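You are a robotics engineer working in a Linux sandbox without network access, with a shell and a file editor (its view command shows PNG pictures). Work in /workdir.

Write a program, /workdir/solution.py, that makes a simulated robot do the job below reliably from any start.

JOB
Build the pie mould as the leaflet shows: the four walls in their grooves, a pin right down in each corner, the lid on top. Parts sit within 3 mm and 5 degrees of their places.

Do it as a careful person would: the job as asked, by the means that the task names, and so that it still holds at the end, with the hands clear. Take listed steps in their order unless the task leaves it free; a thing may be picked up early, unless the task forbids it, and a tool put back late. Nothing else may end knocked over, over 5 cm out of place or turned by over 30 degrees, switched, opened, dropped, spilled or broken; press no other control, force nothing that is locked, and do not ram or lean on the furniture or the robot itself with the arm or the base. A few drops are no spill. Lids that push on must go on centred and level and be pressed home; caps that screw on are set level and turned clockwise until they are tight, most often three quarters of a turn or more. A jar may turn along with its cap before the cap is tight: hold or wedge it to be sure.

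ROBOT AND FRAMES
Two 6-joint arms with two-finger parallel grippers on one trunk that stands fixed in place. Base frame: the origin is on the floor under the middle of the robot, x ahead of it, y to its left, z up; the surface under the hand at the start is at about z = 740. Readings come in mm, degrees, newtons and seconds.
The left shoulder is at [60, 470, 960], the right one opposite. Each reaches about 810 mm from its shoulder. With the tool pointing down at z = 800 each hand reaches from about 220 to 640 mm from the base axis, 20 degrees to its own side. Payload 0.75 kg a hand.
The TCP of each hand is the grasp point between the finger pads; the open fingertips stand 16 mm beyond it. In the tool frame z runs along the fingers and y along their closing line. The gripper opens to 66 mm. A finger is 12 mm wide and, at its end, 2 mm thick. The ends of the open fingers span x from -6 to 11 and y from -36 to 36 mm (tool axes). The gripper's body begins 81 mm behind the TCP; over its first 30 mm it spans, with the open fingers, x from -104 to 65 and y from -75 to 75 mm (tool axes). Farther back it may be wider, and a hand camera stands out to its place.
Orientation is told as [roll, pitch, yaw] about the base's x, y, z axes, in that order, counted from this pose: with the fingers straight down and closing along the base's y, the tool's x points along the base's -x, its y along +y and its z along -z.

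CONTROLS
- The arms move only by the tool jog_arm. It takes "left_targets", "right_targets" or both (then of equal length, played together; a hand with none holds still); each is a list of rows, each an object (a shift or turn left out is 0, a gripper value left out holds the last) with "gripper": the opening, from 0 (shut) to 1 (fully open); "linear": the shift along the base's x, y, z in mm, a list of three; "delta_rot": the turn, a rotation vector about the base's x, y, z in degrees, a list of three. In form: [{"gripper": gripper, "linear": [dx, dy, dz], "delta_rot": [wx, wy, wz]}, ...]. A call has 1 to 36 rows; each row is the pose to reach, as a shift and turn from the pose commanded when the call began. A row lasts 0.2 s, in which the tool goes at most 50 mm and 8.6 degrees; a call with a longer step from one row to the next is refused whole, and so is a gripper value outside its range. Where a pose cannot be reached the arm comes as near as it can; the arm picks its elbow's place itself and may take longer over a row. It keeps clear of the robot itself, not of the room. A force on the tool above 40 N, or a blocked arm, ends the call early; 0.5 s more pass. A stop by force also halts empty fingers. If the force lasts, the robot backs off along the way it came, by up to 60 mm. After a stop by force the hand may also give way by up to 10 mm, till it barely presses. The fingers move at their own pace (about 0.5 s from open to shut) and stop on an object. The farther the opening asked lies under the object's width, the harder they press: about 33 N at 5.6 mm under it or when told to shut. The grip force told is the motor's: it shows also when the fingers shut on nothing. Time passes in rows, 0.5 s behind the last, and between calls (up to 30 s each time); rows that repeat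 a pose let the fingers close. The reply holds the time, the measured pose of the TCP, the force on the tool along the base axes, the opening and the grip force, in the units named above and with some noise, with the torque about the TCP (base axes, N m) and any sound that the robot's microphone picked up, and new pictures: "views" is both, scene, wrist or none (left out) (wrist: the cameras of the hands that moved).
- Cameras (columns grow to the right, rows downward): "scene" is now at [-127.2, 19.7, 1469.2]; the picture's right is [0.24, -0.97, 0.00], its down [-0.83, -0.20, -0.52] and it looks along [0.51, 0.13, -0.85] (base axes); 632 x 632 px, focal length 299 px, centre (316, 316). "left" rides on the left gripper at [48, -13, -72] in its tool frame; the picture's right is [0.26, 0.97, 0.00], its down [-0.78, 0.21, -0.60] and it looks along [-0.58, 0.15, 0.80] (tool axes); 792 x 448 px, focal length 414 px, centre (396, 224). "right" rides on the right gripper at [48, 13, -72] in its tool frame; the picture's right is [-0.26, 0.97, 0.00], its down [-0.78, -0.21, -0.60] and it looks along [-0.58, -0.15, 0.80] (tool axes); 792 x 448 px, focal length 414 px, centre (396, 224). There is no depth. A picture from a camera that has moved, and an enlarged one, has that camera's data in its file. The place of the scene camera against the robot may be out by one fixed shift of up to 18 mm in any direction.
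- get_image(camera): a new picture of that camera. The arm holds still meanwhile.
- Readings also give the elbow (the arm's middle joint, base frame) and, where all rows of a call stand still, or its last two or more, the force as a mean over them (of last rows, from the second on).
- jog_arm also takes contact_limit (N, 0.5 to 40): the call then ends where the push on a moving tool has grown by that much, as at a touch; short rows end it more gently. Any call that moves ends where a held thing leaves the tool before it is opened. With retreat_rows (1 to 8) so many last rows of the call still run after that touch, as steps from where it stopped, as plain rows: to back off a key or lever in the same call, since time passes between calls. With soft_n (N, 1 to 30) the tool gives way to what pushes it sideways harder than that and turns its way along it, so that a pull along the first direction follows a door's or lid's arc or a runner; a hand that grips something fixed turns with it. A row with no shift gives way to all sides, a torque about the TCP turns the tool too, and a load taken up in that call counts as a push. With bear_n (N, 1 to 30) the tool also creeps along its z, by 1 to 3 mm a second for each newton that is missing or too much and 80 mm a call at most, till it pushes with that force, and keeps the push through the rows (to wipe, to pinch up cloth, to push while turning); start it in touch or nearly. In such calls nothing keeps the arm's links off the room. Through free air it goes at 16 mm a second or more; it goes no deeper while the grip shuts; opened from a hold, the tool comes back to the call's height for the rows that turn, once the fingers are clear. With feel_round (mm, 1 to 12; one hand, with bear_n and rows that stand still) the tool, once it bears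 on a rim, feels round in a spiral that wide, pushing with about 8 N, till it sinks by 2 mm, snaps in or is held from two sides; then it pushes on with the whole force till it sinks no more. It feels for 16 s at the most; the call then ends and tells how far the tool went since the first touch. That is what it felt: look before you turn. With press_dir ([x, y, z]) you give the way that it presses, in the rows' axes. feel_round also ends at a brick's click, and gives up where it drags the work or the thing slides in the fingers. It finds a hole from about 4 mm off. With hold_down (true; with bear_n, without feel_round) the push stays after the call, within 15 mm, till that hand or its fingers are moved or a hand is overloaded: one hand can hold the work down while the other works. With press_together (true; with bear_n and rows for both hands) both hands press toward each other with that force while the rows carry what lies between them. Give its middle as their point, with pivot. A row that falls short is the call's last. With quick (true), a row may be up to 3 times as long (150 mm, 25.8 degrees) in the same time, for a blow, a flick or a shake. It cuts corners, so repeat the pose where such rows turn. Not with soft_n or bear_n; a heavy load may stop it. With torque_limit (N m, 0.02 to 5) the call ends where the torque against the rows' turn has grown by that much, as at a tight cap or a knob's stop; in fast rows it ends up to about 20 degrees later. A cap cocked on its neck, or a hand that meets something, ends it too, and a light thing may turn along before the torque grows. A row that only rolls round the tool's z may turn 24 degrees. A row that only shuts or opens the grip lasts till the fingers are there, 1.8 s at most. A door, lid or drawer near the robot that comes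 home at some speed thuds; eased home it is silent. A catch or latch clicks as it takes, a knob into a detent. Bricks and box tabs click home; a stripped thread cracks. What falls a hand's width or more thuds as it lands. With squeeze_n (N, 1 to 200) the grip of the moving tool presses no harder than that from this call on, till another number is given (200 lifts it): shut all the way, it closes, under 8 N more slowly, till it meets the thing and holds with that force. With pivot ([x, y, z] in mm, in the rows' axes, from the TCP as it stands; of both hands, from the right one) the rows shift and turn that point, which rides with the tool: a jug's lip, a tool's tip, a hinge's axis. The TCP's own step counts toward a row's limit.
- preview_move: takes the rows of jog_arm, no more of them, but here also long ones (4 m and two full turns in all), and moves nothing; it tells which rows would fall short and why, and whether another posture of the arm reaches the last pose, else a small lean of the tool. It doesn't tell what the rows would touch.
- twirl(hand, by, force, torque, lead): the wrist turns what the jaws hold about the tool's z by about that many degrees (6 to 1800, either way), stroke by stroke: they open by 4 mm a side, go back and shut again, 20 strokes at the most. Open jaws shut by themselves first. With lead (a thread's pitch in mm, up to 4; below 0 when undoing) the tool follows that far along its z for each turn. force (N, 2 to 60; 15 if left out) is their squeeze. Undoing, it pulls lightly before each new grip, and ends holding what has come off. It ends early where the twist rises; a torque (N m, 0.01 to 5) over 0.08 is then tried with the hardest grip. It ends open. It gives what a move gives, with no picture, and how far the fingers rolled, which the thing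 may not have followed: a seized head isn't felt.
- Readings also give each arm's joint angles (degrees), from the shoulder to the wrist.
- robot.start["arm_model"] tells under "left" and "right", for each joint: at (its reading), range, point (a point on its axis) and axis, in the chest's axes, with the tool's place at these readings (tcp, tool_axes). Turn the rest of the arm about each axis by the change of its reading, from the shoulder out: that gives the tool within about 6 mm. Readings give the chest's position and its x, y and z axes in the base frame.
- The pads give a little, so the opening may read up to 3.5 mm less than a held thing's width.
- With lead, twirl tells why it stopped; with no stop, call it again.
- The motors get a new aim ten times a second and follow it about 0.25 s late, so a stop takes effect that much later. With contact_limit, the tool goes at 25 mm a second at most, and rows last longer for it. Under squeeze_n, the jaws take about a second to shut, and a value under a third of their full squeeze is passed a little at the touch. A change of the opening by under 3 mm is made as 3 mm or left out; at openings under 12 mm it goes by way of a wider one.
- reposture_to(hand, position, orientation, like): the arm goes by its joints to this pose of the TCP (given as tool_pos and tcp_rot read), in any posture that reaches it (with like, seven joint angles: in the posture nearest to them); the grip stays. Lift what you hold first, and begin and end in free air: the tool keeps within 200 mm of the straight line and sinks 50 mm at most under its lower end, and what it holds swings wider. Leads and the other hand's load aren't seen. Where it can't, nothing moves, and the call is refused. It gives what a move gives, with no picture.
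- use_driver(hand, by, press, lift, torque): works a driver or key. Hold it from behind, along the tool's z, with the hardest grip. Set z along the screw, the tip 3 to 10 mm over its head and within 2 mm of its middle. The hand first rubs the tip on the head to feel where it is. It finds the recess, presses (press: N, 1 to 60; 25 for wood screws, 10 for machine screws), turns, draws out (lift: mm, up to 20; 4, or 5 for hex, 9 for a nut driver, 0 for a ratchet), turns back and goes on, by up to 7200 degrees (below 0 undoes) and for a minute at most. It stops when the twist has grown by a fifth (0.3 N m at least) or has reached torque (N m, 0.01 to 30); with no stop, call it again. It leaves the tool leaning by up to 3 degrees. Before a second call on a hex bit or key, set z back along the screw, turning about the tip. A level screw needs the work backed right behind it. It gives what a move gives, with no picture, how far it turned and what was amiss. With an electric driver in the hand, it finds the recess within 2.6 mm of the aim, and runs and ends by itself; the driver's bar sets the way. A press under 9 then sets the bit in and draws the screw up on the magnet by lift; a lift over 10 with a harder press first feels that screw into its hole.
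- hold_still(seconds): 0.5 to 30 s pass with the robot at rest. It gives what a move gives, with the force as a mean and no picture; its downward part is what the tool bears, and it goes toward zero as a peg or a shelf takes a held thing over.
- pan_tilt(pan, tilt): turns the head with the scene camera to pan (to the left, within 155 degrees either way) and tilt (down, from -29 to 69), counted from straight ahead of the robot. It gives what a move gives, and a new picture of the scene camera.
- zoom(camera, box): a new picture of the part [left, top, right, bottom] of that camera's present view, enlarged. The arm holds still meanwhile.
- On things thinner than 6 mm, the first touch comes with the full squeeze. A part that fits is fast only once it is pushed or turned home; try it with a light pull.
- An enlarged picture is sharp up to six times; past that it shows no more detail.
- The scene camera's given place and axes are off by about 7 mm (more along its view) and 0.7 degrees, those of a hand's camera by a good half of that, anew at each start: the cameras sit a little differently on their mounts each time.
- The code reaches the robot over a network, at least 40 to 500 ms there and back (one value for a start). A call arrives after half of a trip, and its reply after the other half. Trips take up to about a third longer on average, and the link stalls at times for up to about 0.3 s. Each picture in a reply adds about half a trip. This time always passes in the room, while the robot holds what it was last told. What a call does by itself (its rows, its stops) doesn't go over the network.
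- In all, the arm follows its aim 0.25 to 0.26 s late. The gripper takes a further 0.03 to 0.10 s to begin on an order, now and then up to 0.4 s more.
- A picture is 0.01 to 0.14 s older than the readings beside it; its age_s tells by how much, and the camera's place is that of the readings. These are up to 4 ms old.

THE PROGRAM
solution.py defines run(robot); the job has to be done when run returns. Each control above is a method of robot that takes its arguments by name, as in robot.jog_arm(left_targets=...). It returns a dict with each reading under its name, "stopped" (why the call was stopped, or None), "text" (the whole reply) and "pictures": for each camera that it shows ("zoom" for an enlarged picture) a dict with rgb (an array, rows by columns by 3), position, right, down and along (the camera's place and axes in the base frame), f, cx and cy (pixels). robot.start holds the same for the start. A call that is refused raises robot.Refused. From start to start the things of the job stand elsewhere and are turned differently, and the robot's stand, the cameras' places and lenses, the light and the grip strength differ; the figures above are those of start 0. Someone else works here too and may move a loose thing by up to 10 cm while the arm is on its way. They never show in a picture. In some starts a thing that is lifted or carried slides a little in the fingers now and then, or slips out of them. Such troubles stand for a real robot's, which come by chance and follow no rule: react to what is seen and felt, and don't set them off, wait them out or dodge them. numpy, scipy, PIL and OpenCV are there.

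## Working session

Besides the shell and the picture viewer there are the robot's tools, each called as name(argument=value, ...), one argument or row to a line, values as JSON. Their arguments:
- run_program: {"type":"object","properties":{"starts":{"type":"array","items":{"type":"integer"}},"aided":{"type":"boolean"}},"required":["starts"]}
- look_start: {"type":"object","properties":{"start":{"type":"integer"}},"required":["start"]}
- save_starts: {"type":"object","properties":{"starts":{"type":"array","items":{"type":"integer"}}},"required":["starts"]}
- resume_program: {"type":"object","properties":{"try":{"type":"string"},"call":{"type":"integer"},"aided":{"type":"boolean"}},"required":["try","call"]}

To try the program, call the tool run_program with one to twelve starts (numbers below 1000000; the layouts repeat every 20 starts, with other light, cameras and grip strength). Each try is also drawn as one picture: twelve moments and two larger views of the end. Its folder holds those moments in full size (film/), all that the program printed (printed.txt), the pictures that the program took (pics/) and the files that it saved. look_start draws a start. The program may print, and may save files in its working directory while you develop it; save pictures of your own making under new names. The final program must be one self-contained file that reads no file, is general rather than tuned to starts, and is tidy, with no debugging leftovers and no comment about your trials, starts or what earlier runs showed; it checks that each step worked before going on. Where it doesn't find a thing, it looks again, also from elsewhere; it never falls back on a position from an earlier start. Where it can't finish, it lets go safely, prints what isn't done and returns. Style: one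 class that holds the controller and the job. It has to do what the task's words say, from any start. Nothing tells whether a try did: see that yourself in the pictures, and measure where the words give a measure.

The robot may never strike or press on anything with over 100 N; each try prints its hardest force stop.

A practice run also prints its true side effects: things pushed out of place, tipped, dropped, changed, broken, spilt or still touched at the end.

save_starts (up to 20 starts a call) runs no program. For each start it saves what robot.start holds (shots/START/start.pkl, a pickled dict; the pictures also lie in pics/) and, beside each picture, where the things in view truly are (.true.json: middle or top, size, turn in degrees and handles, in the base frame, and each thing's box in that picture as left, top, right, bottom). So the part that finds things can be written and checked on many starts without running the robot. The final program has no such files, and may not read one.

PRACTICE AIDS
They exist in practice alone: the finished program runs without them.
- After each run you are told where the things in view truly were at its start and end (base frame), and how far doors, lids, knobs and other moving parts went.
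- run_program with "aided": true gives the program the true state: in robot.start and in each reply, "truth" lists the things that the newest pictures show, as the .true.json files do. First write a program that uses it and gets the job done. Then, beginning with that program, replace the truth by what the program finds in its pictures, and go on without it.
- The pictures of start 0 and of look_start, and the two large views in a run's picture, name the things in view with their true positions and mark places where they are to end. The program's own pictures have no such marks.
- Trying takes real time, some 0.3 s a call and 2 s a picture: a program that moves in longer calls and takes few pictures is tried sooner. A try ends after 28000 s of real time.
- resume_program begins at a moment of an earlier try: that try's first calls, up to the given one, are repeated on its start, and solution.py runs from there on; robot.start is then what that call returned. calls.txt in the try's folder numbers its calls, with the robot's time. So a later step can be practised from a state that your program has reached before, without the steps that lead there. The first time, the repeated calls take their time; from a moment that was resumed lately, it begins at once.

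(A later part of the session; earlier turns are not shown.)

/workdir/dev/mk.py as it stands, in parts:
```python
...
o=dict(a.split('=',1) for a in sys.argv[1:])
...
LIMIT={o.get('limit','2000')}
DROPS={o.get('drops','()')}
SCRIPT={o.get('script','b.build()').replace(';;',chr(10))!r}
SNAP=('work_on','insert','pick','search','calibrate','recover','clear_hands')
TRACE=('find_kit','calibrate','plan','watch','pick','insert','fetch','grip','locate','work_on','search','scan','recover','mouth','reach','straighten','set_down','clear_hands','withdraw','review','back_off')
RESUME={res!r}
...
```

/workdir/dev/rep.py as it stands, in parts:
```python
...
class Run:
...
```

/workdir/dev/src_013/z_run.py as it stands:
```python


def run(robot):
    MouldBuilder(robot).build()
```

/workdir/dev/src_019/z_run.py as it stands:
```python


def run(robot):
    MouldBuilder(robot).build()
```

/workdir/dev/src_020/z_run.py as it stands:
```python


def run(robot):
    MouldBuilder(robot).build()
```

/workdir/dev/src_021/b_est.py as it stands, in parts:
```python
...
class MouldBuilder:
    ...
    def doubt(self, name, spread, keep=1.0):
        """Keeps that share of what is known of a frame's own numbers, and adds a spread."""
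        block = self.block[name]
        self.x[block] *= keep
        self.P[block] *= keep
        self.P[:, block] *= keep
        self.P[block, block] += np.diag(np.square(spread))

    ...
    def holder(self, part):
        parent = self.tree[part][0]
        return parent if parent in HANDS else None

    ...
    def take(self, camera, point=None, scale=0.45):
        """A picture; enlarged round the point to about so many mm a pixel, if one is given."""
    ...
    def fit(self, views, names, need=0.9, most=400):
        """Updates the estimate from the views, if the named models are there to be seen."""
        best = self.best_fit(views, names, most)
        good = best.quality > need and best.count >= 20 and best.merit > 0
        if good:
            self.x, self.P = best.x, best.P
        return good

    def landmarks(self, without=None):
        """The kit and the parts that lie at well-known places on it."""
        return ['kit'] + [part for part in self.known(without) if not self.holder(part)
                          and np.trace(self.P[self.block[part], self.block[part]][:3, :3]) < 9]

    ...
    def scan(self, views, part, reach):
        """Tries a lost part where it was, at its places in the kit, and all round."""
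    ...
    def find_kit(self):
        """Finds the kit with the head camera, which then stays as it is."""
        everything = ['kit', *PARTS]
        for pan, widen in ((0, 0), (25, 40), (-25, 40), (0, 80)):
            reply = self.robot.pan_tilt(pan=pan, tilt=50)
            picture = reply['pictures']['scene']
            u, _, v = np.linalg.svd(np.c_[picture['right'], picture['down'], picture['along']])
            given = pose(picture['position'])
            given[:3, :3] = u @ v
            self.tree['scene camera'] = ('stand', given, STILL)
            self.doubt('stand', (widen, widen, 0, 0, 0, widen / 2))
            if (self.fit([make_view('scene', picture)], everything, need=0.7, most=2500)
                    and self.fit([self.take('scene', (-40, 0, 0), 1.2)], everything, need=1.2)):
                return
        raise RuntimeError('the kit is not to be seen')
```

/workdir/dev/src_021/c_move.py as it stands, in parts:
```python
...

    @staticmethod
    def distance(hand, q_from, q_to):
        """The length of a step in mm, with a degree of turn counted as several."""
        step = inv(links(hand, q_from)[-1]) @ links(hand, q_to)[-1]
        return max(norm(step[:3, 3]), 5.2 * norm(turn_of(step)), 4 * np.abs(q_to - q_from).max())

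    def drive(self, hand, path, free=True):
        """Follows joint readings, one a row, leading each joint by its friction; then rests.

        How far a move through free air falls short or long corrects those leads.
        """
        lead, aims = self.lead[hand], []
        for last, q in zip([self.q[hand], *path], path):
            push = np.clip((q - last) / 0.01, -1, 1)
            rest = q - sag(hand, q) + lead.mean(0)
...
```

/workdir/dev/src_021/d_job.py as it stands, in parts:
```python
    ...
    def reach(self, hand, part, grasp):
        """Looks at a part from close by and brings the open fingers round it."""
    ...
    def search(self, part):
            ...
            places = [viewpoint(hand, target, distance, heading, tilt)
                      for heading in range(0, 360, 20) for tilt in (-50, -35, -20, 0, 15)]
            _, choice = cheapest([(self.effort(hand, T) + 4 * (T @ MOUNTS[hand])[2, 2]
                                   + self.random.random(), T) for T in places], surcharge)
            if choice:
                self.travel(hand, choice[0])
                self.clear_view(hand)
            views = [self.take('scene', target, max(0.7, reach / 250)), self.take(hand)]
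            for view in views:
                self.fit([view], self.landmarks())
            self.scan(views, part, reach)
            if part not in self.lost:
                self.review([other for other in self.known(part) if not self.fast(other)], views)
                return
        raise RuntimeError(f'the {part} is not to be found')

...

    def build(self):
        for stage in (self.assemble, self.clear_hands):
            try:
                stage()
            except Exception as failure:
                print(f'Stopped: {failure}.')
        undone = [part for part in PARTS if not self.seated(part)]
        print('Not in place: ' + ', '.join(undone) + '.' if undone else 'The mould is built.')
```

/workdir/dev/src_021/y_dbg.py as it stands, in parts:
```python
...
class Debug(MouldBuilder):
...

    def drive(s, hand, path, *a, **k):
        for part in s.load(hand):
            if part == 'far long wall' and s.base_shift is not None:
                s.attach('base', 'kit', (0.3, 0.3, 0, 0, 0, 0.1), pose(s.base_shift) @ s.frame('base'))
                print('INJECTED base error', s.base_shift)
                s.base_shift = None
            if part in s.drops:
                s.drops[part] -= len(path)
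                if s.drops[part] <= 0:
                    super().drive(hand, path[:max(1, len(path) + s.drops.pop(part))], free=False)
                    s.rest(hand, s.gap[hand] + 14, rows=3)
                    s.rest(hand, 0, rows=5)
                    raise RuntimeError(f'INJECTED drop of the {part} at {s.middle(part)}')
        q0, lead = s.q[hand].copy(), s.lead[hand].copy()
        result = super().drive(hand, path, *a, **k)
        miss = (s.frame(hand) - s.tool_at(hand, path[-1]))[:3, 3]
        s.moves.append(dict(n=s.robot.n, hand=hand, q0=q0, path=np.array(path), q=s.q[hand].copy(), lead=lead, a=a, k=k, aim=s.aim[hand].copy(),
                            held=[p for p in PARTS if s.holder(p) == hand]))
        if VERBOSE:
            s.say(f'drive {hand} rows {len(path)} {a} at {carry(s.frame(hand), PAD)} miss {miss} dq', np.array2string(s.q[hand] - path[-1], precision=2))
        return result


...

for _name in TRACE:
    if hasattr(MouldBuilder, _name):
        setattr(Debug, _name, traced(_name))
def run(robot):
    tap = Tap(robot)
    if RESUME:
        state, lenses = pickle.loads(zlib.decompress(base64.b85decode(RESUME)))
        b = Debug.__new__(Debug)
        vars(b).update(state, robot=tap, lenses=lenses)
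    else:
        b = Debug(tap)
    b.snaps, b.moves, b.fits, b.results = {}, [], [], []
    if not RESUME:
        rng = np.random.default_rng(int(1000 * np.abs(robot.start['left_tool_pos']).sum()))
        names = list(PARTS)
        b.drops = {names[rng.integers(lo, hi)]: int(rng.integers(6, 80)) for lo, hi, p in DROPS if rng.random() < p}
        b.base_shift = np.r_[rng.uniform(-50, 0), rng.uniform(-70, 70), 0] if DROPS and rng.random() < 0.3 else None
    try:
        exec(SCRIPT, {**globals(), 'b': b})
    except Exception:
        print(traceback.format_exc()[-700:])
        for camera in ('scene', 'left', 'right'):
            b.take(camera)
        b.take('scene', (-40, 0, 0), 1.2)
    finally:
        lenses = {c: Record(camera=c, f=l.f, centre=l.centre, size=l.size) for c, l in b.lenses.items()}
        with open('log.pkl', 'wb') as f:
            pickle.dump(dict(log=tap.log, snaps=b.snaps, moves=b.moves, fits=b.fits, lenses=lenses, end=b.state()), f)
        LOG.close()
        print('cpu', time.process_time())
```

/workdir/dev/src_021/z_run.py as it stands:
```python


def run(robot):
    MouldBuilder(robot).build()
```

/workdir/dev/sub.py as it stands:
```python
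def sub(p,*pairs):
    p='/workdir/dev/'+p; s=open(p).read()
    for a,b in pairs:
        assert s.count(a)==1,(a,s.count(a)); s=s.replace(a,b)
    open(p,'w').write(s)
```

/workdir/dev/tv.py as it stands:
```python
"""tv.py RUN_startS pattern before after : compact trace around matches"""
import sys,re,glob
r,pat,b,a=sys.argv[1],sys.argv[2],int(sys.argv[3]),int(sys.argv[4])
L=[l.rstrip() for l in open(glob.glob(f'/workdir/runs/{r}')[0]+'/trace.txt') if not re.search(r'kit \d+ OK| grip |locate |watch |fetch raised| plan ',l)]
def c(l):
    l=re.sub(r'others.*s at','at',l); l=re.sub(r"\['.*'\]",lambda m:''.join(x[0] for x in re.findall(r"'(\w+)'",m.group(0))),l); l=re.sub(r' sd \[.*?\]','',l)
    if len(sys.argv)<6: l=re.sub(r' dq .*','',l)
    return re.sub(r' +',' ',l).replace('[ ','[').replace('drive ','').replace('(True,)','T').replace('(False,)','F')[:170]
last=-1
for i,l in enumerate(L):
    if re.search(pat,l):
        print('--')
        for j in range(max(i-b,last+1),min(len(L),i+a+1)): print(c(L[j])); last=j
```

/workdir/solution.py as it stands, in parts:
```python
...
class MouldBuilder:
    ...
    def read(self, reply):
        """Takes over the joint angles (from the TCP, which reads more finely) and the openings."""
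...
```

run_program(
  starts=[132,133,134,135,136,137,138,139,140,142,143,149],
)

```text
start 132: the program ran to its end; ended at 749 s after 373 calls; force stops 0; side effects: none; picture: runs/022_start132/film.png
truly, at the start (base frame, mm): long mould wall middle [395.0, 215.0, 788.0], turned -90.0 degrees; short mould wall middle [515.0, 275.0, 788.0], turned -90.0 degrees; long mould wall middle [455.0, 215.0, 788.0], turned -90.0 degrees; short mould wall middle [515.0, 153.0, 788.0], turned -90.0 degrees; corner pin middle [394.0, -190.0, 792.0], turned -90.0 degrees; corner pin middle [394.0, -235.0, 792.0], turned -90.0 degrees; corner pin middle [394.0, -281.0, 792.0], turned -90.0 degrees; corner pin middle [394.0, -325.0, 792.0], turned -90.0 degrees; wooden mould lid middle [490.0, -255.0, 773.0], turned -90.0 degrees; mould board middle [530.0, -20.0, 761.0], turned -90.0 degrees; mould base middle [560.0, -20.0, 759.0], turned -90.0 degrees
truly, at the end (base frame, mm): long mould wall middle [520.0, -20.0, 792.0], turned -90.0 degrees; short mould wall middle [560.0, 70.0, 792.0], turned 0.0 degrees; long mould wall middle [600.0, -20.0, 792.0], turned -90.0 degrees; short mould wall middle [560.0, -110.0, 792.0], turned 180.0 degrees; corner pin middle [600.0, 70.0, 804.0], turned -89.0 degrees; corner pin middle [520.0, 70.0, 804.0], turned 30.0 degrees; corner pin middle [600.0, -110.0, 804.0], turned -17.0 degrees; corner pin middle [520.0, -110.0, 804.0], turned -180.0 degrees; wooden mould lid middle [561.0, -20.0, 842.0], turned -90.0 degrees; mould base middle [560.0, -20.0, 759.0], turned -90.0 degrees; mould board middle [530.0, -20.0, 761.0], turned -90.0 degrees; leaflet middle [853.0, -112.0, 873.0], turned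 -90.0 degrees
The mould is built.
cpu 83.281126254

start 133: the program ran to its end; ended at 850 s after 383 calls; force stops 0; side effects: none; picture: runs/022_start133/film.png
truly, at the start (base frame, mm): long mould wall middle [295.0, 215.0, 788.0], turned -90.0 degrees; short mould wall middle [415.0, 275.0, 788.0], turned -90.0 degrees; long mould wall middle [355.0, 215.0, 788.0], turned -90.0 degrees; short mould wall middle [415.0, 153.0, 788.0], turned -90.0 degrees; corner pin middle [294.0, -190.0, 792.0], turned -90.0 degrees; corner pin middle [294.0, -235.0, 792.0], turned -90.0 degrees; corner pin middle [294.0, -281.0, 792.0], turned -90.0 degrees; corner pin middle [294.0, -325.0, 792.0], turned -90.0 degrees; wooden mould lid middle [390.0, -255.0, 773.0], turned -90.0 degrees; mould board middle [430.0, -20.0, 761.0], turned -90.0 degrees; mould base middle [460.0, -20.0, 759.0], turned -90.0 degrees
truly, at the end (base frame, mm): long mould wall middle [420.0, -20.0, 792.0], turned 90.0 degrees; short mould wall middle [461.0, 70.0, 792.0], turned -1.0 degrees; long mould wall middle [500.0, -20.0, 792.0], turned -90.0 degrees; short mould wall middle [461.0, -110.0, 792.0], turned 180.0 degrees; corner pin middle [501.0, 69.0, 804.0], turned -116.0 degrees; corner pin middle [421.0, 70.0, 804.0], turned 0.0 degrees; corner pin middle [501.0, -111.0, 804.0], turned 31.0 degrees; corner pin middle [421.0, -110.0, 804.0], turned 120.0 degrees; wooden mould lid middle [460.0, -20.0, 842.0], turned -90.0 degrees; mould base middle [460.0, -20.0, 759.0], turned -90.0 degrees; mould board middle [430.0, -20.0, 761.0], turned -90.0 degrees; leaflet middle [766.0, -22.0, 873.0], turned -88.0 degrees
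The mould is built.
cpu 90.315967025

start 134: the program ran to its end; ended at 754 s after 392 calls; force stops 0; side effects: none; picture: runs/022_start134/film.png
truly, at the start (base frame, mm): long mould wall middle [395.0, 265.0, 788.0], turned -90.0 degrees; short mould wall middle [515.0, 325.0, 788.0], turned -90.0 degrees; long mould wall middle [455.0, 265.0, 788.0], turned -90.0 degrees; short mould wall middle [515.0, 203.0, 788.0], turned -90.0 degrees; corner pin middle [394.0, -140.0, 792.0], turned -90.0 degrees; corner pin middle [394.0, -185.0, 792.0], turned -90.0 degrees; corner pin middle [394.0, -230.0, 792.0], turned -90.0 degrees; corner pin middle [394.0, -275.0, 792.0], turned -90.0 degrees; wooden mould lid middle [490.0, -205.0, 773.0], turned -90.0 degrees; mould board middle [530.0, 30.0, 761.0], turned -90.0 degrees; mould base middle [560.0, 30.0, 759.0], turned -90.0 degrees
truly, at the end (base frame, mm): long mould wall middle [520.0, 30.0, 792.0], turned 90.0 degrees; short mould wall middle [561.0, 120.0, 792.0], turned 0.0 degrees; long mould wall middle [600.0, 30.0, 792.0], turned -90.0 degrees; short mould wall middle [560.0, -60.0, 792.0], turned -180.0 degrees; corner pin middle [600.0, 120.0, 804.0], turned -104.0 degrees; corner pin middle [521.0, 120.0, 804.0], turned -14.0 degrees; corner pin middle [600.0, -60.0, 804.0], turned 60.0 degrees; corner pin middle [521.0, -61.0, 804.0], turned -162.0 degrees; wooden mould lid middle [560.0, 30.0, 842.0], turned -90.0 degrees; mould base middle [560.0, 30.0, 759.0], turned -90.0 degrees; mould board middle [530.0, 30.0, 761.0], turned -90.0 degrees; leaflet middle [869.0, 7.0, 873.0], turned -100.0 degrees
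The mould is built.
cpu 84.870942856

start 135: the program ran to its end; ended at 761 s after 390 calls; force stops 0; side effects: none; picture: runs/022_start135/film.png
truly, at the start (base frame, mm): long mould wall middle [395.0, 215.0, 788.0], turned -90.0 degrees; short mould wall middle [515.0, 275.0, 788.0], turned -90.0 degrees; long mould wall middle [455.0, 215.0, 788.0], turned -90.0 degrees; short mould wall middle [515.0, 153.0, 788.0], turned -90.0 degrees; corner pin middle [394.0, -190.0, 792.0], turned -90.0 degrees; corner pin middle [394.0, -235.0, 792.0], turned -90.0 degrees; corner pin middle [394.0, -281.0, 792.0], turned -90.0 degrees; corner pin middle [394.0, -325.0, 792.0], turned -90.0 degrees; wooden mould lid middle [490.0, -255.0, 773.0], turned -90.0 degrees; mould board middle [530.0, -20.0, 761.0], turned -90.0 degrees; mould base middle [560.0, -20.0, 759.0], turned -90.0 degrees
truly, at the end (base frame, mm): long mould wall middle [520.0, -20.0, 792.0], turned -90.0 degrees; short mould wall middle [561.0, 70.0, 792.0], turned 0.0 degrees; long mould wall middle [600.0, -20.0, 792.0], turned -90.0 degrees; short mould wall middle [561.0, -110.0, 792.0], turned 180.0 degrees; corner pin middle [600.0, 70.0, 804.0], turned -89.0 degrees; corner pin middle [521.0, 70.0, 804.0], turned -45.0 degrees; corner pin middle [600.0, -110.0, 804.0], turned 59.0 degrees; corner pin middle [521.0, -110.0, 804.0], turned -90.0 degrees; wooden mould lid middle [560.0, -21.0, 842.0], turned 90.0 degrees; mould base middle [560.0, -20.0, 759.0], turned -90.0 degrees; mould board middle [530.0, -20.0, 761.0], turned -90.0 degrees; leaflet middle [820.0, -60.0, 873.0], turned -90.0 degrees
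The mould is built.
cpu 88.212576318

start 136: the program ran to its end; ended at 834 s after 399 calls; force stops 0; side effects: none; picture: runs/022_start136/film.png
truly, at the start (base frame, mm): long mould wall middle [345.0, 215.0, 788.0], turned -90.0 degrees; short mould wall middle [465.0, 275.0, 788.0], turned -90.0 degrees; long mould wall middle [405.0, 215.0, 788.0], turned -90.0 degrees; short mould wall middle [465.0, 153.0, 788.0], turned -90.0 degrees; corner pin middle [344.0, -190.0, 792.0], turned -90.0 degrees; corner pin middle [344.0, -235.0, 792.0], turned -90.0 degrees; corner pin middle [344.0, -281.0, 792.0], turned -90.0 degrees; corner pin middle [344.0, -325.0, 792.0], turned -90.0 degrees; wooden mould lid middle [440.0, -255.0, 773.0], turned -90.0 degrees; mould board middle [480.0, -20.0, 761.0], turned -90.0 degrees; mould base middle [510.0, -20.0, 759.0], turned -90.0 degrees
truly, at the end (base frame, mm): long mould wall middle [470.0, -20.0, 792.0], turned -90.0 degrees; short mould wall middle [511.0, 70.0, 792.0], turned 180.0 degrees; long mould wall middle [550.0, -20.0, 792.0], turned -90.0 degrees; short mould wall middle [511.0, -110.0, 792.0], turned 180.0 degrees; corner pin middle [550.0, 70.0, 804.0], turned -120.0 degrees; corner pin middle [470.0, 70.0, 804.0], turned -15.0 degrees; corner pin middle [550.0, -110.0, 804.0], turned 105.0 degrees; corner pin middle [470.0, -110.0, 804.0], turned 120.0 degrees; wooden mould lid middle [511.0, -20.0, 842.0], turned -90.0 degrees; mould base middle [510.0, -20.0, 759.0], turned -90.0 degrees; mould board middle [480.0, -20.0, 761.0], turned -90.0 degrees; leaflet middle [794.0, -28.0, 873.0], turned -96.0 degrees
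Setback: the far left pin or the base is not where it was.
The mould is built.
cpu 97.328176491

start 137: the program ran to its end; ended at 750 s after 389 calls; force stops 0; side effects: none; picture: runs/022_start137/film.png
truly, at the start (base frame, mm): long mould wall middle [445.0, 365.0, 788.0], turned -90.0 degrees; short mould wall middle [565.0, 425.0, 788.0], turned -90.0 degrees; long mould wall middle [505.0, 365.0, 788.0], turned -90.0 degrees; short mould wall middle [565.0, 303.0, 788.0], turned -90.0 degrees; corner pin middle [444.0, -40.0, 792.0], turned -90.0 degrees; corner pin middle [444.0, -86.0, 792.0], turned -90.0 degrees; corner pin middle [444.0, -131.0, 792.0], turned -90.0 degrees; corner pin middle [444.0, -175.0, 792.0], turned -90.0 degrees; wooden mould lid middle [540.0, -105.0, 773.0], turned -90.0 degrees; mould board middle [580.0, 130.0, 761.0], turned -90.0 degrees; mould base middle [610.0, 130.0, 759.0], turned -90.0 degrees
truly, at the end (base frame, mm): long mould wall middle [570.0, 130.0, 792.0], turned -90.0 degrees; short mould wall middle [610.0, 220.0, 792.0], turned 180.0 degrees; long mould wall middle [650.0, 130.0, 792.0], turned -90.0 degrees; short mould wall middle [610.0, 40.0, 792.0], turned 0.0 degrees; corner pin middle [650.0, 220.0, 804.0], turned -59.0 degrees; corner pin middle [570.0, 220.0, 804.0], turned -119.0 degrees; corner pin middle [651.0, 40.0, 804.0], turned -75.0 degrees; corner pin middle [570.0, 40.0, 804.0], turned -149.0 degrees; wooden mould lid middle [610.0, 129.0, 842.0], turned -90.0 degrees; mould base middle [610.0, 130.0, 759.0], turned -90.0 degrees; mould board middle [580.0, 130.0, 761.0], turned -90.0 degrees; leaflet middle [919.0, 177.0, 873.0], turned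 -91.0 degrees
Setback: something is in the way of the left hand.
The mould is built.
cpu 82.444060936

start 138: the program ran to its end; ended at 770 s after 376 calls; force stops 0; side effects: none; picture: runs/022_start138/film.png
truly, at the start (base frame, mm): long mould wall middle [445.0, 365.0, 788.0], turned -90.0 degrees; short mould wall middle [565.0, 425.0, 788.0], turned -90.0 degrees; long mould wall middle [505.0, 365.0, 788.0], turned -90.0 degrees; short mould wall middle [565.0, 303.0, 788.0], turned -90.0 degrees; corner pin middle [444.0, -40.0, 792.0], turned -90.0 degrees; corner pin middle [444.0, -85.0, 792.0], turned -90.0 degrees; corner pin middle [444.0, -130.0, 792.0], turned -90.0 degrees; corner pin middle [444.0, -175.0, 792.0], turned -90.0 degrees; wooden mould lid middle [540.0, -105.0, 773.0], turned -90.0 degrees; mould board middle [580.0, 130.0, 761.0], turned -90.0 degrees; mould base middle [610.0, 130.0, 759.0], turned -90.0 degrees
truly, at the end (base frame, mm): long mould wall middle [571.0, 130.0, 792.0], turned 90.0 degrees; short mould wall middle [611.0, 220.0, 792.0], turned 0.0 degrees; long mould wall middle [650.0, 130.0, 792.0], turned -90.0 degrees; short mould wall middle [610.0, 40.0, 792.0], turned 0.0 degrees; corner pin middle [651.0, 220.0, 804.0], turned -58.0 degrees; corner pin middle [571.0, 220.0, 804.0], turned -59.0 degrees; corner pin middle [650.0, 40.0, 804.0], turned -74.0 degrees; corner pin middle [570.0, 40.0, 804.0], turned -31.0 degrees; wooden mould lid middle [610.0, 130.0, 842.0], turned -90.0 degrees; mould base middle [610.0, 130.0, 759.0], turned -90.0 degrees; mould board middle [580.0, 130.0, 761.0], turned -90.0 degrees; leaflet middle [924.0, 90.0, 873.0], turned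 -98.0 degrees
The mould is built.
cpu 79.069883472

start 139: the program ran to its end; ended at 736 s after 369 calls; force stops 0; side effects: none; picture: runs/022_start139/film.png
truly, at the start (base frame, mm): long mould wall middle [345.0, 265.0, 788.0], turned -90.0 degrees; short mould wall middle [465.0, 325.0, 788.0], turned -90.0 degrees; long mould wall middle [405.0, 265.0, 788.0], turned -90.0 degrees; short mould wall middle [465.0, 203.0, 788.0], turned -90.0 degrees; corner pin middle [344.0, -140.0, 792.0], turned -90.0 degrees; corner pin middle [344.0, -185.0, 792.0], turned -90.0 degrees; corner pin middle [344.0, -231.0, 792.0], turned -90.0 degrees; corner pin middle [344.0, -275.0, 792.0], turned -90.0 degrees; wooden mould lid middle [440.0, -205.0, 773.0], turned -90.0 degrees; mould board middle [480.0, 30.0, 761.0], turned -90.0 degrees; mould base middle [510.0, 30.0, 759.0], turned -90.0 degrees
truly, at the end (base frame, mm): long mould wall middle [470.0, 29.0, 792.0], turned 90.0 degrees; short mould wall middle [511.0, 120.0, 792.0], turned 180.0 degrees; long mould wall middle [550.0, 29.0, 792.0], turned 90.0 degrees; short mould wall middle [510.0, -60.0, 792.0], turned 180.0 degrees; corner pin middle [550.0, 120.0, 804.0], turned -119.0 degrees; corner pin middle [471.0, 119.0, 804.0], turned -105.0 degrees; corner pin middle [550.0, -61.0, 804.0], turned 105.0 degrees; corner pin middle [471.0, -60.0, 804.0], turned 121.0 degrees; wooden mould lid middle [509.0, 29.0, 842.0], turned -90.0 degrees; mould base middle [510.0, 30.0, 759.0], turned -90.0 degrees; mould board middle [480.0, 30.0, 761.0], turned -90.0 degrees; leaflet middle [801.0, -86.0, 873.0], turned -82.0 degrees
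The mould is built.
cpu 82.810255538

start 140: the program ran to its end; ended at 782 s after 385 calls; force stops 0; side effects: none; picture: runs/022_start140/film.png
truly, at the start (base frame, mm): long mould wall middle [245.0, 365.0, 788.0], turned -90.0 degrees; short mould wall middle [365.0, 425.0, 788.0], turned -90.0 degrees; long mould wall middle [305.0, 365.0, 788.0], turned -90.0 degrees; short mould wall middle [365.0, 303.0, 788.0], turned -90.0 degrees; corner pin middle [244.0, -131.0, 792.0], turned -90.0 degrees; corner pin middle [244.0, -175.0, 792.0], turned -90.0 degrees; wooden mould lid middle [340.0, -105.0, 773.0], turned -90.0 degrees; mould board middle [380.0, 130.0, 761.0], turned -90.0 degrees; mould base middle [410.0, 130.0, 759.0], turned -90.0 degrees; leaflet middle [692.0, 49.0, 873.0], turned -90.0 degrees
truly, at the end (base frame, mm): long mould wall middle [370.0, 129.0, 792.0], turned 90.0 degrees; short mould wall middle [409.0, 219.0, 792.0], turned -179.0 degrees; long mould wall middle [450.0, 129.0, 792.0], turned -90.0 degrees; short mould wall middle [410.0, 40.0, 792.0], turned 0.0 degrees; corner pin middle [450.0, 219.0, 804.0], turned 104.0 degrees; corner pin middle [370.0, 219.0, 804.0], turned -180.0 degrees; corner pin middle [450.0, 39.0, 804.0], turned -150.0 degrees; corner pin middle [370.0, 40.0, 804.0], turned 136.0 degrees; wooden mould lid middle [410.0, 130.0, 842.0], turned -90.0 degrees; mould base middle [410.0, 130.0, 759.0], turned -90.0 degrees; mould board middle [380.0, 130.0, 761.0], turned -90.0 degrees; leaflet middle [692.0, 49.0, 873.0], turned -90.0 degrees
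The mould is built.
cpu 88.058203976

start 142: the program ran to its end; ended at 762 s after 367 calls; force stops 0; side effects: none; picture: runs/022_start142/film.png
truly, at the start (base frame, mm): long mould wall middle [395.0, 265.0, 788.0], turned -90.0 degrees; short mould wall middle [515.0, 325.0, 788.0], turned -90.0 degrees; long mould wall middle [455.0, 265.0, 788.0], turned -90.0 degrees; short mould wall middle [515.0, 203.0, 788.0], turned -90.0 degrees; corner pin middle [394.0, -140.0, 792.0], turned -90.0 degrees; corner pin middle [394.0, -185.0, 792.0], turned -90.0 degrees; corner pin middle [394.0, -231.0, 792.0], turned -90.0 degrees; corner pin middle [394.0, -275.0, 792.0], turned -90.0 degrees; wooden mould lid middle [490.0, -205.0, 773.0], turned -90.0 degrees; mould board middle [530.0, 30.0, 761.0], turned -90.0 degrees; mould base middle [560.0, 30.0, 759.0], turned -90.0 degrees
truly, at the end (base frame, mm): long mould wall middle [520.0, 30.0, 792.0], turned 90.0 degrees; short mould wall middle [561.0, 120.0, 792.0], turned 0.0 degrees; long mould wall middle [600.0, 30.0, 792.0], turned -90.0 degrees; short mould wall middle [561.0, -60.0, 792.0], turned -180.0 degrees; corner pin middle [600.0, 120.0, 804.0], turned -104.0 degrees; corner pin middle [521.0, 119.0, 804.0], turned 0.0 degrees; corner pin middle [601.0, -60.0, 804.0], turned 60.0 degrees; corner pin middle [521.0, -60.0, 804.0], turned -179.0 degrees; wooden mould lid middle [560.0, 29.0, 842.0], turned -90.0 degrees; mould base middle [560.0, 30.0, 759.0], turned -90.0 degrees; mould board middle [530.0, 30.0, 761.0], turned -90.0 degrees; leaflet middle [847.0, -23.0, 873.0], turned -91.0 degrees
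The mould is built.
cpu 84.123773705

start 143: the program ran to its end; ended at 768 s after 367 calls; force stops 0; side effects: none; picture: runs/022_start143/film.png
truly, at the start (base frame, mm): long mould wall middle [395.0, 365.0, 788.0], turned -90.0 degrees; short mould wall middle [515.0, 425.0, 788.0], turned -90.0 degrees; long mould wall middle [455.0, 365.0, 788.0], turned -90.0 degrees; short mould wall middle [515.0, 303.0, 788.0], turned -90.0 degrees; corner pin middle [394.0, -40.0, 792.0], turned -90.0 degrees; corner pin middle [394.0, -85.0, 792.0], turned -90.0 degrees; corner pin middle [394.0, -131.0, 792.0], turned -90.0 degrees; corner pin middle [394.0, -175.0, 792.0], turned -90.0 degrees; wooden mould lid middle [490.0, -105.0, 773.0], turned -90.0 degrees; mould board middle [530.0, 130.0, 761.0], turned -90.0 degrees; mould base middle [560.0, 130.0, 759.0], turned -90.0 degrees
truly, at the end (base frame, mm): long mould wall middle [520.0, 129.0, 792.0], turned 90.0 degrees; short mould wall middle [560.0, 219.0, 792.0], turned 0.0 degrees; long mould wall middle [600.0, 129.0, 792.0], turned -90.0 degrees; short mould wall middle [560.0, 39.0, 792.0], turned 0.0 degrees; corner pin middle [600.0, 219.0, 804.0], turned -59.0 degrees; corner pin middle [520.0, 219.0, 804.0], turned -73.0 degrees; corner pin middle [600.0, 40.0, 804.0], turned -75.0 degrees; corner pin middle [521.0, 39.0, 804.0], turned -177.0 degrees; wooden mould lid middle [560.0, 129.0, 842.0], turned -90.0 degrees; mould board middle [530.0, 130.0, 761.0], turned -90.0 degrees; mould base middle [560.0, 130.0, 759.0], turned -90.0 degrees; leaflet middle [854.0, 152.0, 873.0], turned -99.0 degrees
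Setback: something is in the way of the left hand.
The mould is built.
cpu 75.238961764

start 149: the program ran to its end; ended at 837 s after 381 calls; force stops 0; side effects: none; picture: runs/022_start149/film.png
truly, at the start (base frame, mm): long mould wall middle [445.0, 265.0, 788.0], turned -90.0 degrees; short mould wall middle [565.0, 325.0, 788.0], turned -90.0 degrees; long mould wall middle [505.0, 265.0, 788.0], turned -90.0 degrees; short mould wall middle [565.0, 203.0, 788.0], turned -90.0 degrees; corner pin middle [444.0, -140.0, 792.0], turned -90.0 degrees; corner pin middle [444.0, -185.0, 792.0], turned -90.0 degrees; corner pin middle [444.0, -230.0, 792.0], turned -90.0 degrees; corner pin middle [444.0, -275.0, 792.0], turned -90.0 degrees; wooden mould lid middle [540.0, -205.0, 773.0], turned -90.0 degrees; mould board middle [580.0, 30.0, 761.0], turned -90.0 degrees; mould base middle [610.0, 30.0, 759.0], turned -90.0 degrees
truly, at the end (base frame, mm): long mould wall middle [570.0, 29.0, 792.0], turned -90.0 degrees; short mould wall middle [610.0, 120.0, 792.0], turned 0.0 degrees; long mould wall middle [650.0, 30.0, 792.0], turned -90.0 degrees; short mould wall middle [611.0, -60.0, 792.0], turned -179.0 degrees; corner pin middle [650.0, 120.0, 804.0], turned -104.0 degrees; corner pin middle [570.0, 119.0, 804.0], turned -101.0 degrees; corner pin middle [651.0, -60.0, 804.0], turned 180.0 degrees; corner pin middle [571.0, -61.0, 804.0], turned -178.0 degrees; wooden mould lid middle [611.0, 30.0, 842.0], turned -90.0 degrees; mould board middle [580.0, 30.0, 761.0], turned -90.0 degrees; mould base middle [610.0, 30.0, 759.0], turned -90.0 degrees; leaflet middle [912.0, -26.0, 873.0], turned -78.0 degrees
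The mould is built.
cpu 82.679887627
```

```bash
cd /workdir/dev; ls ../runs | tail -3; python3 tv.py 022_start137 "work_on raised" 14 12 | cut -c1-150; python3 tv.py 022_start143 "work_on raised" 14 12 | cut -c1-150;  python3 tv.py 022_start136 "work_on raised" 12 10 | cut -c1-150
```

```text
022_start142
022_start143
022_start149
--
[145 317s] left rows 3 T at [-1.1 -99.3 86.3] miss [-0.3 0.6 -0.9]
[146 319s] left rows 5 T at [-3.5 -95. 82.1] miss [-2.6 -4.9 -3.1]
[147 321s] left rows 4 T at [-3.8 -94.1 83.8] miss [-2.9 -4. -1.4]
[148 323s] left rows 4 T at [0.2 -88.8 85.5] miss [1.1 1.2 0.3]
[149 324s] left rows 2 T at [-0.3 -88.9 85.5] miss [0.6 1.1 0.3]
[150 326s] left rows 2 T at [-1.7 -88.9 84.3] miss [-0.8 1. -0.9]
[153 326s] review
[153 326s] fit#86 srl right short wall 1 OK q 1.50 n 243 m 215 chi 6 at [-1.4 -87.5 22.4] turn [1.5 -0.2 -0.4]
[154 330s] left rows 4 T at [0.5 -88.7 85.3] miss [0.2 0.9 0.8]
[157 330s] review
[157 330s] fit#90 srl right short wall 1 OK q 1.48 n 249 m 218 chi 1 at [-0.1 -88.9 22.9] turn [0.1 0.2 -0. ]
[158 334s] left rows 9 F at [1.5 -90. 75.5] miss [0.8 -0.4 5.1]
[159 336s] left rows 6 F at [1.5 -91.5 74.1] miss [0.7 -1.9 9.7]
[159 336s] insert raised RuntimeError('something is in the way of the left hand')
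[159 336s] work_on raised RuntimeError('something is in the way of the left hand')
[159 336s] recover right short wall
[161 338s] back_off right
[161 338s] back_off left
[162 341s] left rows 8 F at [1.2 -91.2 98.6] miss [-0.4 0. -0.7]
[163 344s] left rows 8 F at [1.1 -90.6 123.6] miss [-0.1 0.6 0.1]
[163 344s] work_on right short wall
[163 344s] fetch right short wall
[163 344s] gap 66.0
[163 344s] insert right short wall
[163 344s] gap 66.0
[164 347s] left rows 8 () at [1.2 -106.4 103.1] miss [0.6 1.2 4.7]
[167 347s] review
--
[147 343s] review
[147 343s] fit#82 srl right short wall 1 OK q 1.37 n 349 m 265 chi 5 at [-0.8 -109.4 31. ] turn [-0.4 -0.3 -0. ]
[148 347s] left rows 5 T at [-2.1 -99.8 86.2] miss [-2.2 0.1 -5.1]
[149 349s] left rows 4 T at [0.5 -100.8 91.6] miss [0.4 -0.7 0.2]
[150 352s] left rows 5 T at [-1.7 -90. 82.5] miss [-1.8 0. -6.9]
[151 354s] left rows 4 T at [-0.2 -90. 88.7] miss [-0.3 -0.1 -0.6]
[154 354s] review
[154 354s] fit#86 srl right short wall 1 OK q 1.41 n 348 m 280 chi 2 at [-1. -88.8 23.8] turn [0.3 0.3 0.5]
[155 358s] left rows 2 T at [0.5 -90.2 88.6] miss [-0.1 -0.1 0.7]
[158 358s] review
[158 358s] fit#90 srl right short wall 1 OK q 1.39 n 355 m 279 chi 1 at [0.4 -89.4 22.1] turn [0.6 -0.4 0.3]
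[159 362s] left rows 8 F at [2. -91.6 80.3] miss [1.5 -1.4 5.7]
[160 365s] left rows 6 F at [2.8 -92.2 80. ] miss [2.2 -2. 11.3]
[160 365s] insert raised RuntimeError('something is in the way of the left hand')
[160 365s] work_on raised RuntimeError('something is in the way of the left hand')
[160 365s] recover right short wall
[162 367s] back_off right
[162 367s] back_off left
[163 370s] left rows 8 F at [2. -92.1 101.3] miss [-0.4 -0.6 -3.5]
[164 373s] left rows 8 F at [1.8 -91.2 122.5] miss [-0.2 0.9 -3.7]
[164 373s] work_on right short wall
[164 373s] fetch right short wall
[164 373s] gap 66.1
[164 373s] insert right short wall
[164 373s] gap 66.1
[165 375s] left rows 6 () at [-0.5 -107.2 103.5] miss [-1. 1. 1.]
[168 375s] review
--
[192 438s] pick left far left pin
[192 438s] reach left far left pin
[192 438s] gap 65.7
[193 444s] left rows 27 () at [-168.1 -170.1 122.8] miss [-0.5 -0.4 3.2]
[194 444s] fit#110 s far left pin 1 BAD q 0.00 n 0 m -inf chi 0 at [-165.5 -170.5 0.1] turn [-0.8 0.2]
[194 444s] fit#111 s far left pin 1 BAD q 0.00 n 0 m -inf chi 0 at [-165.5 -170.5 0.1] turn [-0.8 0.2]
[195 448s] left rows 7 () at [-188.7 -131.8 155.3] miss [1.4 -0.5 -2.1]
[196 448s] review
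[196 448s] fit#113 s far left pin 1 BAD q 0.00 n 3 m -2 chi 0 at [-165.5 -170.5 0.1] turn [-0.8 0.2]
[196 448s] fit#114 s far left pin 1 BAD q 0.00 n 0 m -inf chi 0 at [-165.5 -170.5 0.1] turn [-0.8 0.2]
[196 448s] reach raised RuntimeError('the far left pin or the base is not where it was')
[196 448s] pick raised RuntimeError('the far left pin or the base is not where it was')
[196 448s] work_on raised RuntimeError('the far left pin or the base is not where it was')
[196 448s] recover far left pin
[198 450s] back_off left
[198 450s] back_off right
[198 450s] work_on far left pin
[198 450s] search far left pin
[199 454s] left rows 16 () at [-27.2 135.2 206.9] miss [0. 0.5 0.4]
[199 454s] gap 65.7
[200 460s] right rows 20 () at [-170.9 -201. 208.2] miss [0.2 -0.3 2.6]
[200 460s] gap 65.8
[202 460s] scan far left pin 110
```

```bash
cd /workdir/dev; export OMP_NUM_THREADS=1; python3 - <<'E'
from sub import sub
sub('src/b_est.py',("""        raise RuntimeError('the kit is not to be seen')
""","""        raise RuntimeError('the kit is not to be seen')

    def follow_kit(self):
        \"\"\"Finds the whole kit anew, should it have been pushed aside.\"\"\"
        x, P, view = self.x.copy(), self.P.copy(), self.take('scene', (-40, 0, 0), 1.5)
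        self.doubt('stand', (55, 55, 0, 0, 0, 6))
        if not (self.fit([view], self.landmarks(), need=0.7, most=2500)
                and self.fit([self.take('scene', (-40, 0, 0), 1.2)], self.landmarks(), need=1.2)):
            self.x, self.P = x, P
"""))
sub('src/d_job.py',("""            for view in views:
                self.fit([view], self.landmarks())
            self.scan(views, part, reach)
""","""            if not sum(self.fit([view], self.landmarks()) for view in views):
                self.follow_kit()
            self.scan(views, part, reach)
"""),
("""    def build(self):
        for stage in (self.assemble, self.clear_hands):
            try:
                stage()
            except Exception as failure:
                print(f'Stopped: {failure}.')
        undone""","""    @staticmethod
    def succeeds(stage):
        try:
            stage()
        except Exception as failure:
            print(f'Stopped: {failure}.')
            return False
        return True

    def build(self):
        self.succeeds(self.assemble)
        if not any(self.succeeds(self.clear_hands) for _ in range(3)):
            print('The hands are not clear.')
        undone"""))
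sub('src/y_dbg.py',("""    def drive(s, hand, path, *a, **k):
""","""    def reach(s, hand, part, grasp):
        if part == getattr(s, 'kit_part', None) and not s.holder(part):
            s.kit_part = None
            s.x[s.block['stand']] += s.kit_shift
            print('INJECTED kit error', part, s.kit_shift)
        return super().reach(hand, part, grasp)

    def drive(s, hand, path, *a, **k):
"""),
("""        b.base_shift =""","""        if KIT_MOVE:
            a, r = rng.uniform(0, 6.28), rng.uniform(40, 100)
            b.kit_part, b.kit_shift = names[rng.integers(1, 10)], np.r_[r * np.cos(a), r * np.sin(a), 0, 0, 0, rng.uniform(-8, 8)]
        b.base_shift ="""),
("""for _name in TRACE:
    if hasattr(MouldBuilder, _name):""","""for _name in TRACE:
    if hasattr(MouldBuilder, _name) and _name not in vars(Debug):"""))
sub('mk.py',("DROPS={o.get('drops','()')}\n","DROPS={o.get('drops','()')}\nKIT_MOVE={o.get('kit','0')}\n"),("'find_kit','calibrate'","'find_kit','follow_kit','calibrate'"))
E
cat > t_kit.py <<'E'
"""offline: whole-kit shift recovered from a wide scene picture"""
from rep import *
rng=np.random.default_rng(int(sys.argv[1]))
for r in sys.argv[2:]:
    R=Run(r); F=R.L['fits']
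    b,views,f=R.fit(1); b.fit(views,f['names'],need=1.2); truth=b.x.copy(); P=b.P.copy()
    for k in range(4):
        a,d=rng.uniform(0,6.28),rng.uniform(40,100); s=np.r_[d*np.cos(a),d*np.sin(a),0,0,0,rng.uniform(-8,8)]
        b.x,b.P=truth.copy(),P.copy(); b.x[b.block['stand']]+=s
        fooled=b.fit(views,b.landmarks()); b.take=lambda *a:views[0]; t=time.time(); b.follow_kit()
        print(r,s,'fooled',fooled,'left',(b.x-truth)[b.block['stand']],f'{time.time()-t:.0f}s',flush=True)
E
(timeout 500 python3 t_kit.py 0 022_start132 022_start137 022_start140 > /tmp/k0.txt 2>&1 & timeout 500 python3 t_kit.py 1 022_start133 022_start149 021_start128 > /tmp/k1.txt 2>&1; wait); cat /tmp/k0.txt /tmp/k1.txt
```

```text
022_start132 [-36.72 -42.53   0.     0.     0.    -7.34] fooled False left [-0.05 -0.13 -0.01 -0.   -0.    0.02] 6s
022_start132 [88.32  9.2   0.    0.    0.    6.6 ] fooled False left [-0.54 -0.42 -0.04 -0.   -0.    0.04] 7s
022_start132 [-65.76 -51.89   0.     0.     0.     0.7 ] fooled False left [-0.06  0.01 -0.01 -0.   -0.    0.01] 4s
022_start132 [ 81.55 -35.53   0.     0.     0.    -7.96] fooled False left [-0.54 -0.42 -0.03 -0.   -0.    0.03] 6s
022_start137 [ 26.16 -32.88   0.     0.     0.     3.67] fooled False left [ 0.26 -0.02  0.03 -0.    0.    0.01] 6s
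022_start137 [41.38 81.93  0.    0.    0.    0.66] fooled False left [ 0.43 -0.3   0.03  0.    0.    0.03] 6s
022_start137 [-20.03  62.22   0.     0.     0.    -7.55] fooled False left [ 0.11  0.06  0.02 -0.    0.    0.01] 5s
022_start137 [57.01 56.46  0.    0.    0.    2.36] fooled False left [ 0.57 -0.31  0.03  0.    0.    0.05] 6s
022_start140 [-47.25 -41.7    0.     0.     0.     7.96] fooled False left [ 0.26 -0.89 -0.01  0.    0.   -0.02] 6s
022_start140 [ 80.51 -10.     0.     0.     0.     2.41] fooled False left [ 0.05 -0.48 -0.02  0.   -0.   -0.01] 7s
022_start140 [-24.02 -58.6    0.     0.     0.    -5.84] fooled False left [ 0.62 -1.    0.    0.    0.   -0.02] 6s
022_start140 [-12.91 -70.35   0.     0.     0.    -3.04] fooled False left [ 0.49 -0.72  0.    0.    0.   -0.02] 7s
022_start133 [-96.77  -7.04   0.     0.     0.    -5.69] fooled False left [ 0.02 -0.24 -0.    0.   -0.    0.02] 6s
022_start133 [ 55.62 -18.78   0.     0.     0.    -1.23] fooled False left [ 0.02 -0.22 -0.01  0.   -0.    0.02] 9s
022_start133 [ 30.13 -57.09   0.     0.     0.     0.79] fooled False left [-0.02 -0.23 -0.01  0.   -0.    0.02] 7s
022_start133 [83.94 14.67  0.    0.    0.    0.61] fooled False left [-0.   -0.23 -0.01  0.   -0.    0.02] 8s
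022_start149 [-41.85  76.62   0.     0.     0.    -3.15] fooled False left [-0.16  0.19 -0.01 -0.   -0.    0.01] 6s
022_start149 [-45.99  13.9    0.     0.     0.    -1.55] fooled False left [-0.43  0.07 -0.03 -0.   -0.    0.01] 5s
022_start149 [16.1  53.36  0.    0.    0.    4.01] fooled False left [-0.23  0.04 -0.02 -0.   -0.    0.03] 6s
022_start149 [-13.06  67.87   0.     0.     0.     7.69] fooled False left [-0.21 -0.08 -0.02 -0.   -0.    0.02] 6s
021_start128 [ 81.01 -20.17   0.     0.     0.     0.66] fooled False left [ 0.5   0.07  0.   -0.    0.   -0.04] 7s
021_start128 [-8.3  48.94  0.    0.    0.    7.52] fooled False left [ 0.22  0.   -0.02 -0.   -0.   -0.06] 7s
021_start128 [-46.72  -4.66   0.     0.     0.     1.98] fooled False left [ 0.29 -0.23 -0.01 -0.   -0.   -0.06] 7s
021_start128 [ 12.63 -75.74   0.     0.     0.     6.68] fooled False left [ 0.21  0.13 -0.01 -0.   -0.   -0.04] 6s
```

```bash
cd /workdir; python3 dev/mk.py ov=0 v=1 limit=1800 kit=1; python3 -c "import ast;ast.parse(open('solution.py').read())"
```

```text
(no output)
```

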